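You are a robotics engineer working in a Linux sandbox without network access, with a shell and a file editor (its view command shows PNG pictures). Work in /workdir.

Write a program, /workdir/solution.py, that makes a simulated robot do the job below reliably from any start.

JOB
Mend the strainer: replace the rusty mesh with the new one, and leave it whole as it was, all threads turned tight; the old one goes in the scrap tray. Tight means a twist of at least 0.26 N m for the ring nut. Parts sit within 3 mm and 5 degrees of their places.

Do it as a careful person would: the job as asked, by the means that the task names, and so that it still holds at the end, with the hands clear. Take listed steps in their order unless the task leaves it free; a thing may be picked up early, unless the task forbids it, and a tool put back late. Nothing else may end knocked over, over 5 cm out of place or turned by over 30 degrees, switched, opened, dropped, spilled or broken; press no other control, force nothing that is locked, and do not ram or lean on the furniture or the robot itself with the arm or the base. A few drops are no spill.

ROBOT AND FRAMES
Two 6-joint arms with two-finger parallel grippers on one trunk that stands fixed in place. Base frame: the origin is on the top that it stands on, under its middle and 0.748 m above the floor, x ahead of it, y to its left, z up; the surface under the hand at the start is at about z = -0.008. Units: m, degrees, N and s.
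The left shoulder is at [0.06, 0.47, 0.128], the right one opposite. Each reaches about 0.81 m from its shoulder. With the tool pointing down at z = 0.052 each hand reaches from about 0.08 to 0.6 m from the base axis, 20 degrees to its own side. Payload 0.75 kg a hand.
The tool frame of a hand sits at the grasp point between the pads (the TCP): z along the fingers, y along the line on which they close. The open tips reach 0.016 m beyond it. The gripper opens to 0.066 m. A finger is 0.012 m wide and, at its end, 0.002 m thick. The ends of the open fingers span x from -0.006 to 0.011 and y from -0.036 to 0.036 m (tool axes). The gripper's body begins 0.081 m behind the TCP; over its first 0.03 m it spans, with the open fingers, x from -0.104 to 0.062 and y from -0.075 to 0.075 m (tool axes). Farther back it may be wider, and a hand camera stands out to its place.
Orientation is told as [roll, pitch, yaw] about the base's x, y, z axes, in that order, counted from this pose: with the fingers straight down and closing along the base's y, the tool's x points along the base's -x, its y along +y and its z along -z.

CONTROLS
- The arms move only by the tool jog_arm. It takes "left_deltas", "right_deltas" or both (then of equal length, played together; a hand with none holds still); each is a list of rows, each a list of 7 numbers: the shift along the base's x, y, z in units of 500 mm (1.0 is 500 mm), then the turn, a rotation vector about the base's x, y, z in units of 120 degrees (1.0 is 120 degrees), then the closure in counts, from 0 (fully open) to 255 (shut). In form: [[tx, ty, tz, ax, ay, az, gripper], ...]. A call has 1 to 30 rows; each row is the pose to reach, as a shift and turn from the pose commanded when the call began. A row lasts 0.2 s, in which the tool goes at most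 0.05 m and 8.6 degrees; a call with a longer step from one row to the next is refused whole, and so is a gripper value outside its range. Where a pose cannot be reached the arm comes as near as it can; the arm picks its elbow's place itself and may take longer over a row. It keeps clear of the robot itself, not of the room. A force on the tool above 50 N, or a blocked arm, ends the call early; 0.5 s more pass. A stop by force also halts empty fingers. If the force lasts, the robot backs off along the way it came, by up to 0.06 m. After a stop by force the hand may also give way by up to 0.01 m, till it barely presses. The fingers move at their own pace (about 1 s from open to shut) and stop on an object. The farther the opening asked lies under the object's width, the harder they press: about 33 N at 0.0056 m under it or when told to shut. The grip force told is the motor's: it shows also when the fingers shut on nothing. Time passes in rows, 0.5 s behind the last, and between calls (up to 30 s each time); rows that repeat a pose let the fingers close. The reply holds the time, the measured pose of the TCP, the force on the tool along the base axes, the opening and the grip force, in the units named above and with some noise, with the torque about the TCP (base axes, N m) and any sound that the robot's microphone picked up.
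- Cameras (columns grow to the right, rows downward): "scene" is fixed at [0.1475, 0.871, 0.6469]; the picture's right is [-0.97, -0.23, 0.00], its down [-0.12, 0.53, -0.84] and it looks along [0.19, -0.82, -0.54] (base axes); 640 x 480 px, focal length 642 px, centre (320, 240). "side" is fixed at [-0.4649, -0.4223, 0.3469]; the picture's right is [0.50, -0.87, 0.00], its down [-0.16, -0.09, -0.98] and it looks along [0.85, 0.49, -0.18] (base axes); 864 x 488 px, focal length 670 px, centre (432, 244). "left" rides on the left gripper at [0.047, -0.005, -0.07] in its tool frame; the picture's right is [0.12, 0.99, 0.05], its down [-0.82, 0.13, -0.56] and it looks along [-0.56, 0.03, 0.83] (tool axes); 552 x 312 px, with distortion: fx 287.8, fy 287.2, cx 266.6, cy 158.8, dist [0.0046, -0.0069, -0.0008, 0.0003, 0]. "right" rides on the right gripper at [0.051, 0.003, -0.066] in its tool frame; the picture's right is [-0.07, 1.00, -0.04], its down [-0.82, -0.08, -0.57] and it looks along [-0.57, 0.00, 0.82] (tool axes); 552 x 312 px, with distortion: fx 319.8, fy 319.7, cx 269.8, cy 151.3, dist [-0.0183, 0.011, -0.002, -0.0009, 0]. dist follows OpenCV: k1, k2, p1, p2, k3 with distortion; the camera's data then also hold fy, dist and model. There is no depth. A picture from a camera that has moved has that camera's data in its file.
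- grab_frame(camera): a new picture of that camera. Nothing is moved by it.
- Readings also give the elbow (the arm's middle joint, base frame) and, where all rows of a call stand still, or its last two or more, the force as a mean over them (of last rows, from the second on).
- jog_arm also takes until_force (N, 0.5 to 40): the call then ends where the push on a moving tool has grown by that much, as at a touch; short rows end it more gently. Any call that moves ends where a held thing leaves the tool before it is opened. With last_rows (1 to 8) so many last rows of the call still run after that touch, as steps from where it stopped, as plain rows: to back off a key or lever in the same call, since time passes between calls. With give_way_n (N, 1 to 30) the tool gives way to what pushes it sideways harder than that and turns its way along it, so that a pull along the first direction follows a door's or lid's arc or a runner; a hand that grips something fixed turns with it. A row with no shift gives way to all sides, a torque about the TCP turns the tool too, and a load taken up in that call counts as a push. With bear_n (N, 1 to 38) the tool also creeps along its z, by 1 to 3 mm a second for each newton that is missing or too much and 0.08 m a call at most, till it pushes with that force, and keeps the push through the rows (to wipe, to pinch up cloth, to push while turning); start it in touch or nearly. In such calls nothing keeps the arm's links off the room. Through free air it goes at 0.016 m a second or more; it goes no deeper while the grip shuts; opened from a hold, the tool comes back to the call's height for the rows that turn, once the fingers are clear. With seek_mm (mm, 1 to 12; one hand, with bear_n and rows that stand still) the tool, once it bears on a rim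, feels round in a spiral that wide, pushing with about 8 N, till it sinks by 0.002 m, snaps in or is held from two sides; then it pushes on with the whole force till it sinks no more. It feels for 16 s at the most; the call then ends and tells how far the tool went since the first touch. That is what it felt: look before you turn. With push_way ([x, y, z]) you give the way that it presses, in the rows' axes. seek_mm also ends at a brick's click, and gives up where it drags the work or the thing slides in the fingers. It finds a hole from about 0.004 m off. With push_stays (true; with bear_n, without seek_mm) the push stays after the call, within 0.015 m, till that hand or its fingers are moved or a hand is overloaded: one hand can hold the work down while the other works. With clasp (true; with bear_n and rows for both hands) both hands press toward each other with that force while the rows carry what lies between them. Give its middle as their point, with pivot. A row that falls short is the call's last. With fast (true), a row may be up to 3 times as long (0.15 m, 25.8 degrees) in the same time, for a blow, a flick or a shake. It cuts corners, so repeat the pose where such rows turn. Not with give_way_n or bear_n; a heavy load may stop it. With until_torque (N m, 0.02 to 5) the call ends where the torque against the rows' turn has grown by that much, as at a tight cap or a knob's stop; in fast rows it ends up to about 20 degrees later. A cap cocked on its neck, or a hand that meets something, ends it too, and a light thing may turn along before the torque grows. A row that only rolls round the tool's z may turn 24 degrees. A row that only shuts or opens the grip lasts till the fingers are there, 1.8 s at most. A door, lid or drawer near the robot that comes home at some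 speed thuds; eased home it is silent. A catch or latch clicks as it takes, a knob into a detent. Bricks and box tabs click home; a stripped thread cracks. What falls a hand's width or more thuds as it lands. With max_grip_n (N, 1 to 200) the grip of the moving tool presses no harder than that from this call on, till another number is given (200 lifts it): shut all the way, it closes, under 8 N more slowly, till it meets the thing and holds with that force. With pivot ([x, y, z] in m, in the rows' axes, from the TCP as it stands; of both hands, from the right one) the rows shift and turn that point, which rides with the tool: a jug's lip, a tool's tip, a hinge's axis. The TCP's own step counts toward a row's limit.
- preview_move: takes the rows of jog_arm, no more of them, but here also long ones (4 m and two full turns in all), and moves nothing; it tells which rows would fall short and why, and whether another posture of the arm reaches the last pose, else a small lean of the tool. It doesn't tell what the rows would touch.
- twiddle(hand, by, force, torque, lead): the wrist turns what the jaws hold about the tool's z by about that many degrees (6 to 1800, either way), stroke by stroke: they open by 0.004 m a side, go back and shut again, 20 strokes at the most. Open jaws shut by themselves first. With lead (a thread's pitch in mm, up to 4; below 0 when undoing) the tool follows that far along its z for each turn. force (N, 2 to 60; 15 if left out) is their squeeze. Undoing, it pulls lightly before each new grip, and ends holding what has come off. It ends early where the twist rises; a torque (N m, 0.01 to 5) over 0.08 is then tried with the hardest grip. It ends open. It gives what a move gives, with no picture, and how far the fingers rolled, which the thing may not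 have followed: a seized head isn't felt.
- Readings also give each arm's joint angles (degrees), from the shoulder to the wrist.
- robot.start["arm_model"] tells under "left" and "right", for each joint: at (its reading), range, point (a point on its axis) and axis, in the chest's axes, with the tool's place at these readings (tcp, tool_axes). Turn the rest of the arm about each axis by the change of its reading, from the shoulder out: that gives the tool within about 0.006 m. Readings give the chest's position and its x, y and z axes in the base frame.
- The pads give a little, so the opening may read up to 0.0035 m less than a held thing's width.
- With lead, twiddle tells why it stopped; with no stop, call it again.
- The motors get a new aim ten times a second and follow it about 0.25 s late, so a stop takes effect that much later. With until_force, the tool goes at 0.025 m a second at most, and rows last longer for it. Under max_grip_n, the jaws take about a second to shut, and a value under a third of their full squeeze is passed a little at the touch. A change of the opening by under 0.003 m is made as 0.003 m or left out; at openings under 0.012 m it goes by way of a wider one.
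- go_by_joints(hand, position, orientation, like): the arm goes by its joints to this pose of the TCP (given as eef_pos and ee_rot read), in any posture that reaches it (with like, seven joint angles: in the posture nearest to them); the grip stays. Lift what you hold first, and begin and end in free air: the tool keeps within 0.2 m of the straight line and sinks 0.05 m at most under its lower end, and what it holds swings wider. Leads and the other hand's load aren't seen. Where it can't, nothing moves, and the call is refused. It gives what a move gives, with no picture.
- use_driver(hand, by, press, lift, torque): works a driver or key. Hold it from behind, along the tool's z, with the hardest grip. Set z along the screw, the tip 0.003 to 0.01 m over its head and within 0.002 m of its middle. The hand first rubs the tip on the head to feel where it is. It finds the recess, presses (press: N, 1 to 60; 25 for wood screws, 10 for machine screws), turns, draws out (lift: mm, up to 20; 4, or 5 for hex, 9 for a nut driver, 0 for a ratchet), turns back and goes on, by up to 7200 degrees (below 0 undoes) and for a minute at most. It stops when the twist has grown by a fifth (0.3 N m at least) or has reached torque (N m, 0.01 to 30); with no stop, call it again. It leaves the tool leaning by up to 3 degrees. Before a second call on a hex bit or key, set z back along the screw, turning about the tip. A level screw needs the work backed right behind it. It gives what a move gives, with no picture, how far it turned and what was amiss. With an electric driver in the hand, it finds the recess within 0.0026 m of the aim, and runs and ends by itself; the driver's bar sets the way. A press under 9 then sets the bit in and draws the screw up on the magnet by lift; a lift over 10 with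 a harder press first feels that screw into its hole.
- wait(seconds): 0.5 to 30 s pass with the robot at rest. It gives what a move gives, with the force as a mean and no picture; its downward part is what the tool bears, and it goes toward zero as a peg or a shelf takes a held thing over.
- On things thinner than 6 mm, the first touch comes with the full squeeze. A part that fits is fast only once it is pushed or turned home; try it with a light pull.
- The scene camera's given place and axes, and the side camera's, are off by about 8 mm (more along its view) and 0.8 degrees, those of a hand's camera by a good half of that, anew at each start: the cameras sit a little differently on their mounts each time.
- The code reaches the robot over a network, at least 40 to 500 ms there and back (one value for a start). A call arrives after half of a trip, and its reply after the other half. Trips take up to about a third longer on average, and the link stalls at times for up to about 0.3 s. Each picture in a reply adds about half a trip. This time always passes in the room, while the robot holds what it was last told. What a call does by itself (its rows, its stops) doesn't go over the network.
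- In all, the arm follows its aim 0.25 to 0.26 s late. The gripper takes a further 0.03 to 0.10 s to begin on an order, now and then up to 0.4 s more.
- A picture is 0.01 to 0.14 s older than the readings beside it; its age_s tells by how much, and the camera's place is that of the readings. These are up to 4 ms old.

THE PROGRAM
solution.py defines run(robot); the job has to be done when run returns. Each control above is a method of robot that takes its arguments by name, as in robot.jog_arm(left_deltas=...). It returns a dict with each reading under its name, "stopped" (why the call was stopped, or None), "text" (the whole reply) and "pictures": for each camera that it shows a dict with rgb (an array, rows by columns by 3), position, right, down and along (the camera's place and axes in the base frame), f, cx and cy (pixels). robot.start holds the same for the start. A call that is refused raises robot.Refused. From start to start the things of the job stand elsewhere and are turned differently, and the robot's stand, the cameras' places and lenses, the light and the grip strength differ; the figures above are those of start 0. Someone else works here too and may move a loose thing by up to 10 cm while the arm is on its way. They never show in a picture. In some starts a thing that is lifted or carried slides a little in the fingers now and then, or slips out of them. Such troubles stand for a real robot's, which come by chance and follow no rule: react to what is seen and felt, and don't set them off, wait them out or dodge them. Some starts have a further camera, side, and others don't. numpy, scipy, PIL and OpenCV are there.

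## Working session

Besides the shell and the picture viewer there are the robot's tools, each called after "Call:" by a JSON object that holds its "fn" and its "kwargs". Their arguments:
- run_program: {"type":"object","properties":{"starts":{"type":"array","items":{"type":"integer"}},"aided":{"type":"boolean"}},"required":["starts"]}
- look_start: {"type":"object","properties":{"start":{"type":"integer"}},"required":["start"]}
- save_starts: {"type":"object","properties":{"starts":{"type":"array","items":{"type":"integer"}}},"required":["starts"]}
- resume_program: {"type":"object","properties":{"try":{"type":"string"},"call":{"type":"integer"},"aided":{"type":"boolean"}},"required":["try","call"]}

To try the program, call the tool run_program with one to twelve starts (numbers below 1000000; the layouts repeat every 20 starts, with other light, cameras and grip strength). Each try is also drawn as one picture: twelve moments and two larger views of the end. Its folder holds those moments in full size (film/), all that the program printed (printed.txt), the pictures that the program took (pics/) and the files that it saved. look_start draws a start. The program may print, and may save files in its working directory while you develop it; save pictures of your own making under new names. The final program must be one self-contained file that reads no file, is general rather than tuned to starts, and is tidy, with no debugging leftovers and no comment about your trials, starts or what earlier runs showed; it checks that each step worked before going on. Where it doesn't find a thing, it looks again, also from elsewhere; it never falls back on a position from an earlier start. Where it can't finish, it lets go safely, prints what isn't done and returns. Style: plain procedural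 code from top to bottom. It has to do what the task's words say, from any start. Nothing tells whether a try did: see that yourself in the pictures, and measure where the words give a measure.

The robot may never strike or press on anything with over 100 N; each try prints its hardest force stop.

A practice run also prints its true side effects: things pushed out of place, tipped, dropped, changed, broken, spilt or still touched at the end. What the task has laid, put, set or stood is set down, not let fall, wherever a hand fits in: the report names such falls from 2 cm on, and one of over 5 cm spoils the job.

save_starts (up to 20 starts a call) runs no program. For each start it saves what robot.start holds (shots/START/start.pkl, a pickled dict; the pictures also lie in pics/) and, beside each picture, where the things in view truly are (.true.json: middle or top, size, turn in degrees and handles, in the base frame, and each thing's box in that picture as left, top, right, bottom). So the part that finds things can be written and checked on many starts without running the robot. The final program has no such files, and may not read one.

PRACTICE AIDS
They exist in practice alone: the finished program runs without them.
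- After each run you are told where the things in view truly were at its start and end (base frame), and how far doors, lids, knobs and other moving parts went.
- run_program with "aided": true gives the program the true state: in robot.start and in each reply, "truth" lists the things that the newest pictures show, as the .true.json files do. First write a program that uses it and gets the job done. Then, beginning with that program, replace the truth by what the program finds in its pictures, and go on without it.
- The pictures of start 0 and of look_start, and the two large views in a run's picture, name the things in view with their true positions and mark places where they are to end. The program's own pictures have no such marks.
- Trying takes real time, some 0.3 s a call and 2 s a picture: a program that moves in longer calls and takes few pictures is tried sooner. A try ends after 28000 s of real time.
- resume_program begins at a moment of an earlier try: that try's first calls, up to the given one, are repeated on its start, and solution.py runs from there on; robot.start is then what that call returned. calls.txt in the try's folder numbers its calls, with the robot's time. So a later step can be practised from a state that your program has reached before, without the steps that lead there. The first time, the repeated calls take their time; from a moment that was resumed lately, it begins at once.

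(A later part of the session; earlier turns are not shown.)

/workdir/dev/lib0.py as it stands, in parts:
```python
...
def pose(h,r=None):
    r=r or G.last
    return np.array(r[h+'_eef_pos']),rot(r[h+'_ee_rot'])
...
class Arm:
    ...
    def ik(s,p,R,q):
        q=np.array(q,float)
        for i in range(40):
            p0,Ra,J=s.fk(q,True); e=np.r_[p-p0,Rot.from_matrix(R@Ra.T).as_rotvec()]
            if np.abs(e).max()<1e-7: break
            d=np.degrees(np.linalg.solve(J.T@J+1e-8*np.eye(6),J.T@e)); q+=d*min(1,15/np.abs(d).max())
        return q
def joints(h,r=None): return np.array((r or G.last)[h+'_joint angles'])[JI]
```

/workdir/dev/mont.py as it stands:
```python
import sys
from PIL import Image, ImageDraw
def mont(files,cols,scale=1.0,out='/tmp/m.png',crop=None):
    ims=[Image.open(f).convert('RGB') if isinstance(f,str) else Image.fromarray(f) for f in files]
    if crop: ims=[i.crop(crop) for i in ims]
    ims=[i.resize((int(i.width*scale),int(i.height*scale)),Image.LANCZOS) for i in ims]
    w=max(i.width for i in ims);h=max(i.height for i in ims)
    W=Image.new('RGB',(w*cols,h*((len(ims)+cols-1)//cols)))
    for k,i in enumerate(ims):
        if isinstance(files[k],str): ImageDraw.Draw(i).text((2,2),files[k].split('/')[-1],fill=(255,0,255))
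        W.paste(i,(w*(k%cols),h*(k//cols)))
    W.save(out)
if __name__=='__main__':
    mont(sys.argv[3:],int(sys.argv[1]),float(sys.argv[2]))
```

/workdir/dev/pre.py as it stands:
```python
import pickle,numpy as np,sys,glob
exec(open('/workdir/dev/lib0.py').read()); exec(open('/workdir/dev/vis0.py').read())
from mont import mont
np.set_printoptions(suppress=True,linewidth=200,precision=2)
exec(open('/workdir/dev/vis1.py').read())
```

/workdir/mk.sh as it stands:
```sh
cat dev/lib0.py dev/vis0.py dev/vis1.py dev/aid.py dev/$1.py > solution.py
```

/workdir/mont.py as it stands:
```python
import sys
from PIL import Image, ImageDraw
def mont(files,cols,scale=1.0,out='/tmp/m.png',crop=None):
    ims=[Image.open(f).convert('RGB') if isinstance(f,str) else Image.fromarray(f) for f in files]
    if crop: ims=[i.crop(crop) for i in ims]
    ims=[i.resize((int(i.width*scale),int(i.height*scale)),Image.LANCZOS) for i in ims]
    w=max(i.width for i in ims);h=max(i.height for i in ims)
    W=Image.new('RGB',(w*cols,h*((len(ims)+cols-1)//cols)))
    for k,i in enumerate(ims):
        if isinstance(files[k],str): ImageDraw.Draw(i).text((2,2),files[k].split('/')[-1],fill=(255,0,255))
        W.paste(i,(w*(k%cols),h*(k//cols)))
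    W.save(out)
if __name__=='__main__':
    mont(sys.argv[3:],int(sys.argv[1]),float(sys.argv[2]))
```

```bash
cd /workdir; cat > /tmp/a.py <<'E'
exec(open('/workdir/dev/pre.py').read())
M=pickle.load(open('runs/008_start0/moves.pkl','rb')); st=pickle.load(open('shots/0/start.pkl','rb'))
A=Arm(st,'left'); qp=joints('left',st); cp=qp
for h,(p,R),r in M[:70]:
    if h!='left': continue
    q=A.ik(*pose(h,r),joints(h,r)); qc=A.ik(p,R,q)
    print(np.round(pose(h,r)[0]*1000).astype(int),'dc',np.round(qc-cp,1),'dq',np.round(q-qp,1),'e',np.round(qc-q,2),r['left_contact_force']); qp=q; cp=qc
E
python3 /tmp/a.py | tr -s ' '
```

```text
[218 43 201] dc [ 8.9 3.8 10.6 1.4 -11.7 9.8] dq [ 8.9 2.4 11.1 1. -11.7 9.7] e [ 0.02 1.36 -0.44 0.42 -0.02 0.15] [1.0, -0.6, 2.7]
[216 41 190] dc [ 0.1 1.4 -0.5 0.3 0.1 0.2] dq [ 0.1 1.3 0. 0.3 -0.2 0.1] e [-0.03 1.47 -0.93 0.43 0.28 0.28] [-0.3, 0.1, 0.5]
[255 42 170] dc [-4.8 3.9 -3.4 0.2 -0.5 -4.2] dq [-4.5 3.8 -2.1 0.3 -0.7 -3.6] e [-0.25 1.63 -2.15 0.42 0.5 -0.33] [-2.4, 4.6, -1.6]
[260 38 175] dc [-0.3 0.1 -1.1 0. 0.1 -0.6] dq [-0.5 0.6 -1.9 0.2 0.2 -0.8] e [-0.06 1.11 -1.3 0.22 0.39 -0.16] [-3.4, 5.5, -2.2]
[260 38 174] dc [ 0.2 -0.6 1.1 0.1 -0.4 0.1] dq [-0. -0.1 0.2 0.1 -0.1 -0. ] e [ 0.15 0.6 -0.45 0.2 0.16 -0.02] [2.1, -3.0, 1.9]
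[257 39 168] dc [ 0.2 -0.5 0.8 -0. -0.2 0.2] dq [ 0.3 -0. 1.2 -0.1 -0.5 0. ] e [ 0.1 0.12 -0.8 0.24 0.47 0.13] [2.5, -4.0, 2.1]
[256 40 168] dc [-0.1 -0.5 -0.4 0.1 0.3 0.1] dq [ 0. 0. -0. 0. 0.4 0.1] e [ 0.03 -0.38 -1.12 0.29 0.34 0.15] [-0.4, -0.3, -0.9]
[256 40 169] dc [-0.1 -0.5 -0.4 0. -0.1 0. ] dq [ 0. 0. -0.2 0.1 -0. -0.1] e [-0.07 -0.9 -1.29 0.25 0.24 0.21] [-1.0, 0.9, -3.5]
[257 40 175] dc [-0.1 -0.5 -0.2 -0. -0.1 0.1] dq [-0.1 -0.7 0. 0. -0.3 0.2] e [-0.1 -0.67 -1.48 0.21 0.41 0.09] [1.2, -3.5, -0.3]
[258 37 160] dc [-0. 0.1 4.3 -0.1 -4.2 -0.2] dq [ 0. -0.1 3. -0. -3.8 0. ] e [-0.13 -0.46 -0.13 0.16 -0.05 -0.15] [1.5, -4.1, 2.9]
[257 40 152] dc [-0. 0.4 1.1 -0.1 -0.3 -0.2] dq [-0. -0. 1.6 -0. -0.8 0. ] e [-0.11 -0.05 -0.66 0.1 0.42 -0.34] [2.6, -4.3, 1.5]
[257 41 151] dc [ 0. -0. 0. -0. -0. 0.] dq [-0. 0. 0. -0.1 -0. -0.2] e [-0.09 -0.06 -0.71 0.25 0.43 -0.13] [0.8, -1.2, 0.4]
[257 42 171] dc [ 0. -0.1 -4.6 0. 4.7 0.2] dq [ 0. -0. -3.8 -0. 4.4 0. ] e [-0.13 -0.14 -1.55 0.28 0.8 -0.01] [-1.4, 3.3, -2.7]
[257 39 193] dc [-0.1 0.5 -4.3 0.3 3.5 0.4] dq [-0. 0.1 -4.2 0.4 3.3 0.3] e [-0.15 0.31 -1.58 0.14 0.95 0.08] [-2.0, 3.5, -3.2]
[257 39 195] dc [-0. 0.3 0.2 -0.2 0.1 0.1] dq [ 0. 0. -0.5 -0.1 0.5 0.3] e [-0.16 0.59 -0.85 0.09 0.48 -0.11] [-1.7, 2.0, 0.0]
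[358 207 184] dc [-23.4 -16.2 25.6 -1.9 -8.4 -23.8] dq [-23.5 -15. 24.8 -1.3 -7.8 -23.8] e [-0.01 -0.59 -0.09 -0.5 -0.05 -0.05] [4.6, -3.7, 1.5]
[358 209 189] dc [ 0. -1.1 0.5 -0.5 -0.4 -0.1] dq [-0.1 -0.6 -0. -0.3 0. -0.1] e [ 0.1 -1.06 0.48 -0.63 -0.45 -0.06] [4.7, -2.7, 0.5]
[356 213 40] dc [ 0.1 9.2 19.4 -0.2 -28.9 0.2] dq [ -0.1 6.7 20.4 -0.3 -29.2 -0.4] e [ 0.34 1.39 -0.51 -0.56 -0.15 0.55] [0.2, -1.0, 1.0]
[353 214 24] dc [ 0.2 2.7 -1.6 0.1 0.6 0.3] dq [ 0.2 2.3 0. -0. -0.3 0.3] e [ 0.36 1.84 -2.12 -0.42 0.72 0.54] [-2.4, 2.4, 0.4]
[358 210 27] dc [-0. 0.4 -1.6 0.2 0.8 -0.1] dq [ 0.1 0.6 -1.7 -0.1 0.9 0.1] e [ 0.25 1.72 -1.99 -0.17 0.65 0.44] [-2.7, 3.7, -0.4]
[358 209 27] dc [ 0. 0.2 0.1 -0. -0.3 0. ] dq [ 0. 0.1 -0.1 -0. 0.1 0. ] e [ 0.23 1.79 -1.73 -0.17 0.18 0.42] [-2.0, 2.5, 0.6]
[358 209 24] dc [ 0. 0.2 0.1 -0. -0.3 0. ] dq [ 0. 0.4 0.1 -0. -0.3 0. ] e [ 0.22 1.6 -1.68 -0.16 0.16 0.42] [-2.0, 1.4, 0.7]
[358 209 22] dc [ 0. 0.2 0.1 -0. -0.3 0. ] dq [ 0. 0.2 -0. 0. -0.2 0. ] e [ 0.21 1.59 -1.52 -0.16 0.02 0.4 ] [-3.4, 1.2, 0.3]
[358 209 20] dc [ 0. 0.2 0.1 -0. -0.3 0. ] dq [-0. 0.3 0. -0. -0.3 -0. ] e [ 0.25 1.54 -1.45 -0.16 -0. 0.44] [-1.5, 2.5, 0.2]
[359 209 19] dc [ 0. 0.2 0.1 -0. -0.3 0. ] dq [ 0. 0.2 -0. 0. -0.2 0. ] e [ 0.24 1.56 -1.3 -0.16 -0.17 0.44] [-2.4, 1.7, 1.9]
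[359 208 19] dc [-0. 0.2 0.1 -0. -0.3 0. ] dq [-0. -0. 0. 0.1 -0.2 -0.1] e [ 0.28 1.78 -1.22 -0.25 -0.26 0.52] [-1.4, 2.1, 2.6]
[359 208 19] dc [-0. 0.2 0.1 -0. -0.3 0. ] dq [ 0.1 -0. 0. -0.1 -0.1 0. ] e [ 0.22 2.01 -1.13 -0.17 -0.5 0.51] [-4.0, 3.8, 7.3]
[362 209 18] dc [ 0. 0. -0. -0. 0. 0.] dq [-0.3 0.1 -0. 0. -0.5 -0.9] e [ 0.54 1.88 -1.13 -0.19 -0.03 1.43] [-1.9, 3.8, 7.3]
[353 210 50] dc [ 0.2 -5.2 -2.4 0.3 8. 0.9] dq [ 0.6 -3. -2. 0.2 7.2 1.9] e [ 0.13 -0.35 -1.53 -0.08 0.69 0.37] [0.2, 0.8, -2.5]
[359 205 191] dc [ -0.4 -7.5 -17. 0. 22.6 -0.9] dq [ -0.2 -7.1 -18. 0.4 23.6 -0.4] e [-0.03 -0.71 -0.53 -0.44 -0.31 -0.17] [-0.3, 0.3, -2.2]
[258 44 184] dc [ 23.5 15.2 -19.5 0.7 3.8 23.2] dq [ 23.4 13.2 -18.4 0.3 2.8 23.2] e [ 0.02 1.24 -1.66 0.02 0.71 -0.11] [-3.0, 5.9, -2.0]
[257 39 174] dc [-0.1 2. -1.4 1. 1. -0.1] dq [ 0.1 2.1 -1.6 0.7 1.1 0.1] e [-0.13 1.12 -1.44 0.31 0.58 -0.22] [-2.0, 7.1, -1.5]
[258 40 114] dc [ -0.2 0.1 12.4 0.3 -13.2 -1. ] dq [ -0.2 0. 11.5 0.1 -12.7 -1. ] e [-0.1 1.16 -0.49 0.51 0.11 -0.25] [0.6, -0.9, 1.4]
[256 43 107] dc [ 0. 0.1 0.8 0.2 -0.5 0.1] dq [-0.1 0.1 1.4 0.6 -1. -0.2] e [ 0.06 1.21 -1.05 0.16 0.64 -0.01] [1.0, -2.6, 2.5]
[255 44 107] dc [ 0.1 0.1 -0.8 -0.2 0.7 0.6] dq [ 0.1 -0.1 0.1 -0.1 0.4 0.5] e [ 0.08 1.44 -1.89 0.1 0.92 0.07] [-1.7, 4.7, -1.1]
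[256 41 110] dc [ 0. 0.3 -0.9 -0.1 0.3 0.1] dq [ 0.1 0.5 -1.3 -0.1 0.8 0.1] e [ 0.06 1.2 -1.47 0.12 0.48 0.04] [-2.3, 5.3, -1.0]
[258 38 82] dc [-0. 1.4 4.1 0. -5.7 -0.2] dq [ 0. 1.5 3. 0. -5.4 0.1] e [ 0.01 1.1 -0.38 0.11 0.21 -0.26] [1.2, -0.5, 1.6]
[256 42 76] dc [-0. -0.1 1.1 -0. -0.3 -0.2] dq [-0. 0. 1.4 -0. -0.6 -0.4] e [-0.02 1.04 -0.65 0.1 0.52 -0.14] [1.1, -1.4, 2.0]
[255 44 75] dc [ 0.1 0.3 -0.9 -0.2 1.1 0.6] dq [ 0. 0.1 0. -0. 0.7 0.3] e [ 0.04 1.21 -1.63 -0.05 0.93 0.16] [-2.1, 5.4, -0.9]
[256 41 78] dc [ 0.1 0.2 -1. -0.1 0.4 0.3] dq [ 0.1 0.4 -1.4 -0.2 0.9 0.4] e [-0.02 1.01 -1.27 -0.02 0.46 0.04] [-2.3, 4.7, 0.0]
[256 41 77] dc [-0. 0.1 0.2 0. -0.3 -0. ] dq [ 0. 0.2 -0.1 0. 0.1 0. ] e [-0.04 0.88 -0.96 -0.03 0.06 0.02] [-1.5, 3.6, -0.2]
[256 40 77] dc [-0. 0.1 0.2 0. -0.3 -0. ] dq [-0. 0.1 -0.1 0. -0.3 -0. ] e [-0. 0.95 -0.7 -0.06 0.05 0.05] [1.0, 0.3, 0.0]
[257 39 77] dc [-0. 0.1 0.2 0. -0.3 -0. ] dq [ 0. -0. -0. -0.1 -0.1 0. ] e [-0.02 1.07 -0.5 -0. -0.14 0.01] [0.4, 0.4, 1.5]
[257 39 74] dc [-0. 0.1 0.2 0. -0.3 -0. ] dq [ 0. 0.1 0.2 -0. -0.5 0. ] e [-0.05 1.05 -0.5 0.05 0.01 -0.03] [-0.2, -0.7, 1.9]
[257 38 73] dc [-0. 0.1 0.2 0. -0.3 -0. ] dq [-0. 0.2 -0. 0. -0.1 -0. ] e [-0.04 1.01 -0.29 0.05 -0.15 -0.04] [0.6, -1.7, 2.1]
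[257 39 71] dc [-0. 0.1 0.2 0. -0.3 -0. ] dq [-0. -0. 0.4 0. -0.4 0.1] e [-0.03 1.14 -0.5 0.04 -0.08 -0.12] [0.8, -1.8, 2.1]
[256 39 69] dc [-0. 0.1 0.2 0. -0.3 -0. ] dq [ 0. -0. 0.4 0. -0.5 -0. ] e [-0.05 1.28 -0.73 -0. 0.11 -0.12] [1.0, -1.4, 2.2]
[257 39 69] dc [-0. 0.1 0.2 0. -0.3 -0. ] dq [-0. 0.1 -0. -0.1 -0.2 -0. ] e [-0.03 1.33 -0.52 0.05 -0.01 -0.13] [0.1, -1.2, 3.2]
[256 38 68] dc [-0. 0.1 0.2 0. -0.3 -0. ] dq [ 0.1 -0. 0.2 0.1 -0.3 -0.1] e [-0.09 1.47 -0.51 -0.03 0. -0.07] [-0.1, -1.8, 5.2]
[256 39 67] dc [-0.2 -0.3 0.1 0. 0.8 -0.2] dq [ 0.1 -0. 0.2 -0. -0.1 -0. ] e [-0.36 1.23 -0.68 0.05 0.89 -0.23] [1.8, -5.4, 10.9]
[255 41 68] dc [-0.3 -0.2 -0.2 0.1 0.9 -0.2] dq [-0.1 0. -0.1 0. 0.8 -0.2] e [-0.56 0.97 -0.73 0.11 1. -0.22] [0.1, -5.7, 8.5]
[255 42 67] dc [-0.2 -0.3 -0.1 0.1 0.1 -0. ] dq [-0. -0. 0.1 0.1 0.2 -0.1] e [-0.74 0.7 -0.85 0.11 0.91 -0.18] [1.6, -7.7, 7.0]
[254 41 67] dc [-0.2 -0.3 -0.1 0. -0.1 0. ] dq [-0.1 -0. 0. 0.4 -0.1 -0.2] e [-0.81 0.47 -1.01 -0.23 0.87 0.07] [0.1, -10.7, 5.1]
[255 42 67] dc [-0.1 -0.2 -0.1 -0.3 -0.1 0.3] dq [-0. -0. 0. 0. -0. 0.3] e [-0.84 0.24 -1.17 -0.59 0.83 0.08] [-3.6, -4.3, 4.6]
[256 42 67] dc [-0. -0.2 -0.2 -0.4 -0. 0. ] dq [ 0.1 0. -0. -0.5 0. 0.2] e [-0.92 0. -1.33 -0.52 0.78 -0.08] [-3.0, -3.5, 2.9]
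[261 44 75] dc [ 0. 0. -0. -0.1 0. -90. ] dq [ -1.1 0.1 -1.6 1.1 2.2 -89.9] e [ 0.22 -0.08 0.27 -1.69 -1.34 -0.13] [-4.1, 3.3, -0.7]
[264 46 77] dc [ 0. -0. 0. -0. -0.1 -90. ] dq [ 0.1 0.5 -1.2 -1.4 1.8 -89.5] e [ 0.13 -0.58 1.48 -0.31 -3.19 -0.6 ] [-2.5, 4.3, -0.1]
[264 46 77] dc [ 0. 0. -0. 0. 0. -0.] dq [ 0.1 -0. 0.1 -0.2 -0.2 -0.4] e [ 0. -0.53 1.38 -0.12 -2.97 -0.18] [-1.5, 1.6, 0.2]
[264 46 77] dc [ 0. 0. -0. -0. 0. 5.] dq [-0. 0.1 -0.1 -0. 0.2 4. ] e [ 0.01 -0.59 1.5 -0.1 -3.2 0.82] [-1.8, 6.2, 0.9]
[264 47 77] dc [-0. 0. -0. -0. 0. 5.] dq [-0.1 0. -0. 0.1 0.2 4.8] e [ 0.08 -0.62 1.54 -0.2 -3.38 1.01] [-2.0, 8.9, 4.7]
[264 47 77] dc [-0. 0. -0. -0. 0. 5.] dq [ 0. -0. -0. -0. 0.1 4.9] e [ 0.07 -0.61 1.54 -0.17 -3.45 1.07] [-3.1, 8.4, 2.7]
[263 47 77] dc [-0. 0. -0. -0. 0. 5.] dq [-0. 0. -0. 0.1 0.1 5.3] e [ 0.09 -0.63 1.57 -0.31 -3.56 0.8 ] [-3.4, 8.0, 1.6]
[263 46 77] dc [-0. 0. -0. -0. 0. 5.] dq [ 0. -0. 0. 0.1 -0.2 4.5] e [ 0.09 -0.61 1.53 -0.4 -3.39 1.3 ] [-4.3, 9.1, 4.6]
[263 46 77] dc [-0. 0. -0. 0. 0. 5.] dq [-0. 0. -0. 0.1 0.1 5. ] e [ 0.1 -0.62 1.54 -0.54 -3.47 1.33] [-3.8, 7.5, 3.5]
[262 46 77] dc [-0. 0. -0. 0. 0. 5.] dq [-0.1 -0. 0. 0.2 -0. 4.8] e [ 0.18 -0.6 1.51 -0.78 -3.43 1.54] [-3.5, 4.4, 7.1]
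[262 46 77] dc [-0. 0. -0. 0. 0. 5.] dq [-0. 0. -0. 0.1 0. 5.2] e [ 0.18 -0.63 1.55 -0.87 -3.46 1.34] [-4.5, 8.8, 11.2]
[265 44 78] dc [ -0. -0. 0. 0.1 -0.1 230. ] dq [ 0.8 -0.9 1.2 -2.1 -2.3 231.3] e [-0.6 0.24 0.39 1.33 -1.17 -0.02] [1.0, -0.3, 0.2]
[265 44 78] dc [-0. -0. 0. 0. -0. -0.] dq [-0. -0. 0.1 -0. -0.1 0.7] e [-0.59 0.27 0.33 1.37 -1.1 -0.71] [-0.8, 0.7, 0.6]
[264 46 77] dc [ 0. 0. -0. -0.1 0. -270. ] dq [ -0.7 0.9 -1.2 1.5 2.2 -270. ] e [ 0.11 -0.61 1.53 -0.18 -3.26 -0.65] [-1.7, 4.3, -0.5]
```

```bash
cd /workdir; ls; ls dev; wc -l dev/*.py; cat dev/mk.sh; cat dev/pre.py; cat dev/mont.py; cat dev/lib0.py
```

```text
dev
mk.sh
mont.py
pics
runs
shots
solution.py
start0
tab.py
aid.py
e1.py
e2.py
e3.py
e4.py
e5.py
e6.py
lib0.py
mont.py
pre.py
vis0.py
vis1.py
   64 dev/aid.py
   17 dev/e1.py
   23 dev/e2.py
   13 dev/e3.py
    9 dev/e4.py
   17 dev/e5.py
   25 dev/e6.py
   72 dev/lib0.py
   14 dev/mont.py
    5 dev/pre.py
   93 dev/vis0.py
   67 dev/vis1.py
  419 total
import pickle,numpy as np,sys,glob
exec(open('/workdir/dev/lib0.py').read()); exec(open('/workdir/dev/vis0.py').read())
from mont import mont
np.set_printoptions(suppress=True,linewidth=200,precision=2)
exec(open('/workdir/dev/vis1.py').read())
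import sys
from PIL import Image, ImageDraw
def mont(files,cols,scale=1.0,out='/tmp/m.png',crop=None):
    ims=[Image.open(f).convert('RGB') if isinstance(f,str) else Image.fromarray(f) for f in files]
    if crop: ims=[i.crop(crop) for i in ims]
    ims=[i.resize((int(i.width*scale),int(i.height*scale)),Image.LANCZOS) for i in ims]
    w=max(i.width for i in ims);h=max(i.height for i in ims)
    W=Image.new('RGB',(w*cols,h*((len(ims)+cols-1)//cols)))
    for k,i in enumerate(ims):
        if isinstance(files[k],str): ImageDraw.Draw(i).text((2,2),files[k].split('/')[-1],fill=(255,0,255))
        W.paste(i,(w*(k%cols),h*(k//cols)))
    W.save(out)
if __name__=='__main__':
    mont(sys.argv[3:],int(sys.argv[1]),float(sys.argv[2]))
import numpy as np, cv2, pickle, json
from scipy.spatial.transform import Rotation as Rot
np.set_printoptions(suppress=True)
R0=np.diag([-1.,1,-1])
def rot(rpy): return Rot.from_euler('xyz',rpy,degrees=True).as_matrix()@R0
def rv(v): return Rot.from_rotvec(np.radians(v)).as_matrix()
class S: pass
G=S()
def init(robot):
    G.r=robot; G.last=robot.start; G.cmd={}; G.grip={'left':0,'right':0}; G.log=[]; G.moves=[]
    for h in('left','right'):
        G.cmd[h]=pose(h)
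def pose(h,r=None):
    r=r or G.last
    return np.array(r[h+'_eef_pos']),rot(r[h+'_ee_rot'])
def show(h,tag=''):
    r=G.last
    print(tag,'t',r['t'],h,'p',r[h+'_eef_pos'],'r',r[h+'_ee_rot'],'F',r[h+'_contact_force'],'T',r[h+'_ft_torque'],'w',r[h+'_width'],'g',r[h+'_gripper_force'],'cmd-p',np.round((G.cmd[h][0]-pose(h)[0])*1000,1),'stop',r['stopped'])
def extra():
    for l in G.last['text'].split('\n'):
        if not l.startswith(('t:','left_','right_','chest')) and 'joints allow' not in l: print('   >>',l)
def move(h,p=None,R=None,g=None,step=0.03,astep=8,hold=0,**kw):
    p0,Ra=G.cmd[h]
    p=p0 if p is None else np.array(p,float); R=Ra if R is None else R
    if g is not None: G.grip[h]=g
    w=np.degrees(Rot.from_matrix(R@Ra.T).as_rotvec())
    n=max(1,int(np.ceil(max(np.linalg.norm(p-p0)/step,np.linalg.norm(w)/astep))))
    fr=[(i+1)/n for i in range(n)]+[1]*hold
    done=0
    while fr:
        c,fr=fr[:30],fr[30:]
        rows=[list((p-p0)*(f-done)/0.5)+list(w*(f-done)/120)+[G.grip[h]] for f in c]
        G.last=G.r.jog_arm(**{h+'_deltas':[[float(x) for x in r] for r in rows]},**kw)
        done=c[-1]
        if G.last['stopped']: break
    G.cmd[h]=(p,R); G.moves.append((h,G.cmd[h],G.last))
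    return G.last
def snap(cam,tag=''):
    r=G.r.grab_frame(camera=cam)
    G.log.append((tag,cam,r,G.last))
    return r
def truth(r,tag=''):
    for t in r.get('truth',[]):
        if t['name'] in('new mesh','swirl plug','strainer bowl','ring nut','drain knob','rusty mesh','strainer head'):
            print('  T',tag,t['name'],t['centre'],t['yaw'],t['tilt'],t['foot_top_z'])
def thing(r,n):
    return [t for t in r['truth'] if t['name']==n][0]
def save():
    pickle.dump(G.log,open('log.pkl','wb')); pickle.dump(G.moves,open('moves.pkl','wb'))
JI=[0,1,3,4,5,6]
class Arm:
    def __init__(s,start,h):
        m=start['arm_model'][h]; s.h=h
        s.at=np.array(m['at'])[JI]; s.pt=np.array(m['point'])[JI]+np.array(start['chest position']); s.ax=np.array(m['axis'])[JI]
        s.ax/=np.linalg.norm(s.ax,axis=1)[:,None]
        s.p=np.array(m['tcp'])+np.array(start['chest position']); s.R=Rot.from_matrix(np.array(m['tool_axes']).T).as_matrix()
    def fk(s,q,jac=False):
        R=np.eye(3); t=np.zeros(3); A=[];P=[]
        for i in range(6):
            A.append(R@s.ax[i]);P.append(R@s.pt[i]+t)
            Ri=rv(s.ax[i]*(q[i]-s.at[i])); t=t+R@(s.pt[i]-Ri@s.pt[i]); R=R@Ri
        p=R@s.p+t
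        if jac: return p,R@s.R,np.array([np.r_[np.cross(a,p-c),a] for a,c in zip(A,P)]).T
        return p,R@s.R
    def ik(s,p,R,q):
        q=np.array(q,float)
        for i in range(40):
            p0,Ra,J=s.fk(q,True); e=np.r_[p-p0,Rot.from_matrix(R@Ra.T).as_rotvec()]
            if np.abs(e).max()<1e-7: break
            d=np.degrees(np.linalg.solve(J.T@J+1e-8*np.eye(6),J.T@e)); q+=d*min(1,15/np.abs(d).max())
        return q
def joints(h,r=None): return np.array((r or G.last)[h+'_joint angles'])[JI]cat: dev/mk.sh: No such file or directory
```

```bash
cd /workdir; cat dev/vis0.py dev/vis1.py
```

```text
from scipy.optimize import least_squares
def camR(c): return Rot.from_matrix(np.array([c['right'],c['down'],c['along']]).T).as_matrix()
def proj(c,X):
    X=np.asarray(X,float); x=X[...,0]/X[...,2]; y=X[...,1]/X[...,2]
    if 'dist' in c:
        k1,k2,p1,p2,k3=c['dist']; r2=np.minimum(x*x+y*y,2.5); d=1+k1*r2+k2*r2**2+k3*r2**3
        x,y=x*d+2*p1*x*y+p2*(r2+2*x*x),y*d+p1*(r2+2*y*y)+2*p2*x*y
    return np.stack([c['f']*x+c['cx']-.5,c.get('fy',c['f'])*y+c['cy']-.5],-1)
def rays(c,uv):
    uv=np.asarray(uv,float).reshape(-1,1,2)+.5
    K=np.array([[c['f'],0,c['cx']],[0,c.get('fy',c['f']),c['cy']],[0,0,1]])
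    xy=cv2.undistortPoints(uv,K,np.array(c.get('dist',np.zeros(5)),float)).reshape(-1,2)
    return np.c_[xy,np.ones(len(xy))]
def profiles(img,uv,n,rng,step=0.5):
    t=np.arange(-rng-1,rng+1+1e-6,step)
    P=(uv[:,None]+t[None,:,None]*n[:,None]).astype(np.float32)
    v=cv2.remap(img,P[...,0],P[...,1],cv2.INTER_LINEAR,borderMode=cv2.BORDER_REPLICATE)
    k=int(round(1/step))
    return t[k:-k],(v[:,2*k:]-v[:,:-2*k])/2
def peak(t,g):
    i=np.clip(g.argmax(1),1,len(t)-2); r=np.arange(len(g))
    a,b,c=g[r,i-1],g[r,i],g[r,i+1]
    d=np.clip(0.5*(a-c)/np.minimum(a-2*b+c,-1e-6),-1,1)
    return t[i]+d*(t[1]-t[0]),np.where((b>=a)&(b>=c),b,0)
FING=np.array([[[-17.96,4.61,-30],[-0.83,-0.12,17]],[[-2,0.01,15.14],[8,0.15,15.44]],[[7.93,0.94,17],[17.42,21.69,-30]]])
FU=[np.linspace(0.0,0.93,20),np.linspace(0.25,0.75,6),np.linspace(0.05,0.8,20)]
def finger_model(w):
    P=[];T=[]
    for s in(-1,1):
        for e in range(3):
            a,b=(FING[e]+[0,w/2,0])*[1,s,1]
            P.append(a+FU[e][:,None]*(b-a)); T.append(np.tile(s*(b-a)/np.linalg.norm(b-a),(len(FU[e]),1)))
    return np.vstack(P),np.vstack(T)
def calib(c,r,h):
    p,R=pose(h,r); Rc=R.T@camR(c); t=R.T@(c['position']-p)*1000
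    l=np.log(cv2.GaussianBlur(c['rgb'].astype(np.float32).mean(2),(0,0),0.7)+40)
    P,T=finger_model(r[h+'_width']*1000); x=np.zeros(6); sig=np.array([4,4,4,.3,.3,.3])
    pr=lambda x,P: proj(c,(P-t-x[:3])@(rv(x[3:])@Rc))
    for rng in[30,25,18,12,8,4,3,2,2]:
        uv=pr(x,P); d=pr(x,P+.1*T)-uv; d/=np.linalg.norm(d,axis=1)[:,None]; n=np.c_[d[:,1],-d[:,0]]
        o,s=peak(*profiles(l,uv,n,rng)); ok=(s>0.08)&(uv>4).all(1)&(uv<[547,307]).all(1); m=uv+o[:,None]*n
        x=least_squares(lambda x:np.r_[((pr(x,P)-m)*n).sum(1)[ok]/max(.5,rng/5),x/sig],x,loss='soft_l1').x
    return (t+x[:3])/1000,rv(x[3:])@Rc
def circle(r,z,n=90):
    a=np.arange(n)*2*np.pi/n; return np.c_[r*np.cos(a),r*np.sin(a),np.full(n,z)]
def draw(im,uv,col,s):
    for u in uv:
        if np.isfinite(u).all() and abs(u).max()<3000: cv2.circle(im,tuple(np.round(((u+.5)*s-.5)*8).astype(int)),8,col,-1,cv2.LINE_AA,3)
def big(rgb,s): return cv2.resize(rgb,None,fx=s,fy=s,interpolation=cv2.INTER_CUBIC)
def finger_mask(c,t,Rc,w):
    m=np.zeros(c['rgb'].shape[:2],np.uint8)
    for s in(-1,1):
        P=(np.array([[-27,7,-55],[-2,-.3,16.5],[8.6,-.3,16.5],[8.6,1.5,16.5],[21,29,-46],[21,90,-46],[-27,90,-55]])+[0,w*500,0])*[1,s,1]/1000
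        cv2.fillPoly(m,[np.round(proj({k:v for k,v in c.items() if k!='dist'},(P-t)@Rc)).astype(np.int32)],1)
    return cv2.dilate(m,np.ones((7,7)))>0
def hidden(P,e,solids,eps=0.3):
    out=np.zeros(len(P),bool); d=e-P
    for r,z0,z1 in solids:
        a=(z0+eps-P[:,2])/d[:,2]; b=(z1-eps-P[:,2])/d[:,2]; lo=np.maximum(np.minimum(a,b),0); hi=np.minimum(np.maximum(a,b),1)
        s=np.clip(-(P[:,:2]*d[:,:2]).sum(1)/(d[:,:2]**2).sum(1),lo,hi)
        out|=(lo<hi)&(np.linalg.norm(P[:,:2]+s[:,None]*d[:,:2],axis=1)<r-eps)
    return out
def rim(r,z,n=72):
    P=circle(r,z,n); return P,np.c_[-P[:,1],P[:,0],0*P[:,0]]/r
def seg(a,b,n):
    a=np.array(a,float);b=np.array(b,float); return np.linspace(a,b,n+2)[1:-1],np.tile((b-a)/np.linalg.norm(b-a),(n,1))
def flanks(r,z0,z1,e,n=8):
    d=np.hypot(e[0],e[1])
    if d<=r*1.02: return []
    a=np.arctan2(e[1],e[0]); b=np.arccos(r/d)
    return [seg([r*np.cos(a+s*b),r*np.sin(a+s*b),z0],[r*np.cos(a+s*b),r*np.sin(a+s*b),z1],n) for s in(-1,1)]
def stack(cs): return np.vstack([c[0] for c in cs]),np.vstack([c[1] for c in cs])
def smooth(c): return cv2.GaussianBlur(c['rgb'].astype(np.float32),(0,0),0.8)
def fit(c,img,model,Rm,tm,mask=None,ranges=(20,12,8,5,3,2,2),sig=(10,10,10,4,4,4),piv=(0,0,70)):
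    """camera point = Rm@X+tm (mm)"""
    piv=np.array(piv,float); x=np.zeros(6); H,W=img.shape[:2]
    def ps(x):
        R=Rm@rv(x[3:]); return R,tm+Rm@(piv+x[:3])-R@piv
    for rng in ranges:
        R,t=ps(x); P,T=model(-R.T@t); Xc=P@R.T+t
        uv=proj(c,Xc); d=proj(c,(P+.05*T)@R.T+t)-uv; d/=np.linalg.norm(d,axis=1)[:,None]+1e-12; n=np.c_[d[:,1],-d[:,0]]
        ok=(uv>3).all(1)&(uv<[W-4,H-4]).all(1)&(Xc[:,2]>20)
        if mask is not None: ok[ok]=~mask[uv[ok,1].astype(int),uv[ok,0].astype(int)]
        P,uv,n=P[ok],uv[ok],n[ok]
        tt,g=profiles(img,uv,n,rng); g=np.linalg.norm(g,axis=2); o,s=peak(tt,g*np.exp(-.5*(tt/max(rng,4))**2)); ok=s>4
        m=uv+o[:,None]*n; sc=max(.4,rng/6)
        def f(x):
            R,t=ps(x); return ((proj(c,P@R.T+t)-m)*n).sum(1)[ok]
        for k in range(4):
            r=f(x); J=np.array([(f(x+1e-3*e)-r)/1e-3 for e in np.eye(6)]).T; w=1/(1+(r/sc)**2)/sc**2/(4 if rng>3 else 1)
            Hs=J.T@(J*w[:,None])+np.diag(1/np.square(sig)); x=x-np.linalg.solve(Hs,J.T@(w*r)+x/np.square(sig))
    r=np.full(len(ok),9.); r[ok]=f(x)
    return (*ps(x),dict(r=r,P=P,m=m,uv=uv,n=n,cov=np.linalg.inv(Hs)))
GEO={'pa': 54.57, 'pb': 40, 'pt': 5.31, 'pc': 9.08, 'rb': 26.77, 'zp': 24.67, 'rp': 12.75, 'h0': 40.57, 'h1': 52.0, 'rh': 16.97, 'rt': 10.42, 'xe': 66, 'ro': 28.39, 'zr': 66, 'ri': 20.51, 'rl': 28.25, 'zl': 46.27, 'rc': 9.23, 'zc': 133.66, 'zc0': 129.62, 'rs': 3.95, 'zs': 145.75, 'rk': 24, 'zk': 146.37, 'zk0': 131.65, 'rk1': 21.8, 'zk1': 150, 'rg': 17, 'zg': 126}
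SW=[1,2,0]; WS=[2,0,1]
def head_model(e,parts,g=GEO):
    cs=[];names=[]
    def add(n,*c): cs.extend(c); names.extend([n]*sum(len(x[0]) for x in c))
    a,b,c,t=g['pa'],g['pb'],g['pc'],g['pt']
    for s in(-1,1):
        add('plate',seg([c-a,s*b,t],[a-c,s*b,t],20),seg([s*a,c-b,t],[s*a,b-c,t],16))
    P,T=rim(c,t,16); k=(np.abs(P[:,:2])>.1).all(1); P=P[k]; P[:,:2]+=np.sign(P[:,:2])*[a-c,b-c]; add('plate',(P,T[k]))
    add('body',rim(g['rb'],t,40),*flanks(g['rb'],t,40,e,4))
    ex=(e-[0,0,g['zp']])[SW]; px=[]
    for s in(-1,1):
        px=[]
        for n,cc in[('pipe',flanks(g['rp'],s*28,s*g['h0'],ex,4)),('thread',flanks(g['rt'],s*g['h1'],s*g['xe'],ex,4)),('end',[rim(g['rt']-.3,s*g['xe'],24)])]:
            add(n,*[(P[:,WS]+[0,0,g['zp']],T[:,WS]) for P,T in cc])
        an=np.radians(60*np.arange(7)); V=np.c_[0*an,g['rh']*np.cos(an),g['zp']+g['rh']*np.sin(an)]
        for i in range(6):
            add('hex',seg(V[i]+[s*g['h0'],0,0],V[i]+[s*g['h1'],0,0],3),*[seg(V[i]+[s*x,0,0],V[i+1]+[s*x,0,0],4) for x in(g['h0'],g['h1'])])
    sol=[(g['rb'],t,45)]; 
    if 'r' in parts:
        add('ringtop',rim(g['ro'],g['zr'])); add('ringin',rim(g['ri'],g['zr'],48)); add('ringlow',rim(g['rl'],g['zl'],48)); sol+=[(g['ro'],g['zl'],g['zr'])]
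    if 'b' in parts:
        add('collar',rim(g['rc'],g['zc'],36)); add('collar0',rim(g['rc'],g['zc0'],36)); add('stem',*flanks(g['rs'],g['zc'],g['zs'],e,5)); add('stemtop',rim(g['rs'],g['zs'],20)); sol+=[(g['rc'],g['zc0'],g['zc']),(g['rs'],g['zc'],g['zs'])]
    if 'k' in parts:
        P,T=rim(g['rk'],g['zk']); k=P[:,:2]@e[:2]<g['rk']**2; add('knob',(P[k],T[k]),*flanks(g['rk'],g['zk0'],g['zk'],e,4)); add('knob0',rim(g['rk'],g['zk0']));  P,T=rim(g['rk1'],g['zk1']); k=P[:,:2]@e[:2]>g['rk']**2; add('knobtop',(P[k],T[k])); sol+=[(g['rk'],g['zk0'],g['zk'])]
    P,T=stack(cs); names=np.array(names)
    hid=hidden(P,e,sol,.15); Px=(P-[0,0,g['zp']])[:,SW]
    hid|=hidden(Px,ex,[(g['rp'],-g['h0'],g['h0']),(g['rt']-.3,-g['xe'],g['xe']),(g['rh']*.93,g['h0'],g['h1']),(g['rh']*.93,-g['h1'],-g['h0'])],.1)&(names!='hex')
    hid|=hidden(Px,ex,[(g['rp'],-g['h0'],g['h0']),(g['rt'],-g['xe'],g['xe']),(g['rh']*.866,g['h0'],g['h1']),(g['rh']*.866,-g['h1'],-g['h0'])],.02)&(names=='hex')
    if 'b' in parts: hid|=hidden(P,e,[(g['rg'],60,g['zg'])])&(P[:,2]<100)
    return P,T,names,~hid
def logimg(c): return np.log(cv2.GaussianBlur(c['rgb'].astype(np.float32),(0,0),0.8)+50)*150
def edges(c,img,P,T,R,t,mask,rng):
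    H,W=img.shape[:2]; Xc=P@R.T+t; uv=proj(c,Xc); d=proj(c,(P+.05*T)@R.T+t)-uv; d/=np.linalg.norm(d,axis=1)[:,None]+1e-12; n=np.c_[d[:,1],-d[:,0]]
    ok=(uv>3).all(1)&(uv<[W-4,H-4]).all(1)&(Xc[:,2]>20)
    if mask is not None: ok[ok]=~mask[uv[ok,1].astype(int),uv[ok,0].astype(int)]
    uv,n,d=uv[ok],n[ok],d[ok]
    g=0
    for s in(-1.2,0,1.2): tt,gg=profiles(img,uv+s*d,n,rng); g=g+gg/3
    return ok,uv,n,tt,np.linalg.norm(g,axis=2)
def track(c,img,model,Rm,tm,mask=None,sig=(4,4,3,.7,.7,2),piv=(0,0,60),search=True):
    piv=np.array(piv,float); sig=np.array(sig,float); x=np.zeros(6)
    def ps(x):
        R=Rm@rv(x[3:]); return R,tm+Rm@(piv+x[:3])-R@piv
    def lin(x,rng):
        R,t=ps(x); P,T=model(-R.T@t); ok,uv,n,tt,g=edges(c,img,P,T,R,t,mask,rng); P=P[ok]; J=[]
        for e in np.eye(6)*1e-2:
            R,t=ps(x+e); J.append(((proj(c,P@R.T+t)-uv)*n).sum(1)*100)
        return P,uv,n,tt,g,np.array(J).T
    if search:
        P,uv,n,tt,g,J=lin(x,40); rs=np.random.default_rng(0); rows=np.arange(len(P))
        s=g/(g+12); s=s-cv2.blur(s,(25,1))
        X=np.zeros((1,6)); spread=1.
        for N,blur in[(6000,2.5),(3000,1.8),(2000,1.2),(1500,.8)]:
            sb=cv2.GaussianBlur(s,(0,1),sigmaX=2*blur,sigmaY=.01)
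            X=X[rs.integers(len(X),size=N)]+rs.normal(size=(N,6))*sig*spread; spread*=.4
            i=np.clip(np.round((X@J.T-tt[0])*2).astype(int),0,len(tt)-1)
            sc=sb[rows,i].mean(1)-.001*((X/sig)**2).sum(1); X=X[np.argsort(-sc)[:N//100]]
        x=X[0]
    for rng in(3,2.5,2,1.5):
        P,uv,n,tt,g,J=lin(x,rng); o,s=peak(tt,g); ok=s>4; d=np.zeros(6); sc=.25*rng
        for k in range(4):
            r=J@d-o; w=ok*s/(s+8)/(1+(r/sc)**2)/sc**2/2
            Hs=J.T@(J*w[:,None])+np.diag(1/sig**2); d=d-np.linalg.solve(Hs,J.T@(w*r)+(x+d)/sig**2)
        x=x+d
    r=np.where(ok,J@d-o,9)
    return (*ps(x),dict(r=r,P=P,uv=uv,n=n,m=uv+o[:,None]*n,s=s,x=x,cov=np.linalg.inv(Hs),q=np.mean(abs(r)<.7)))
```

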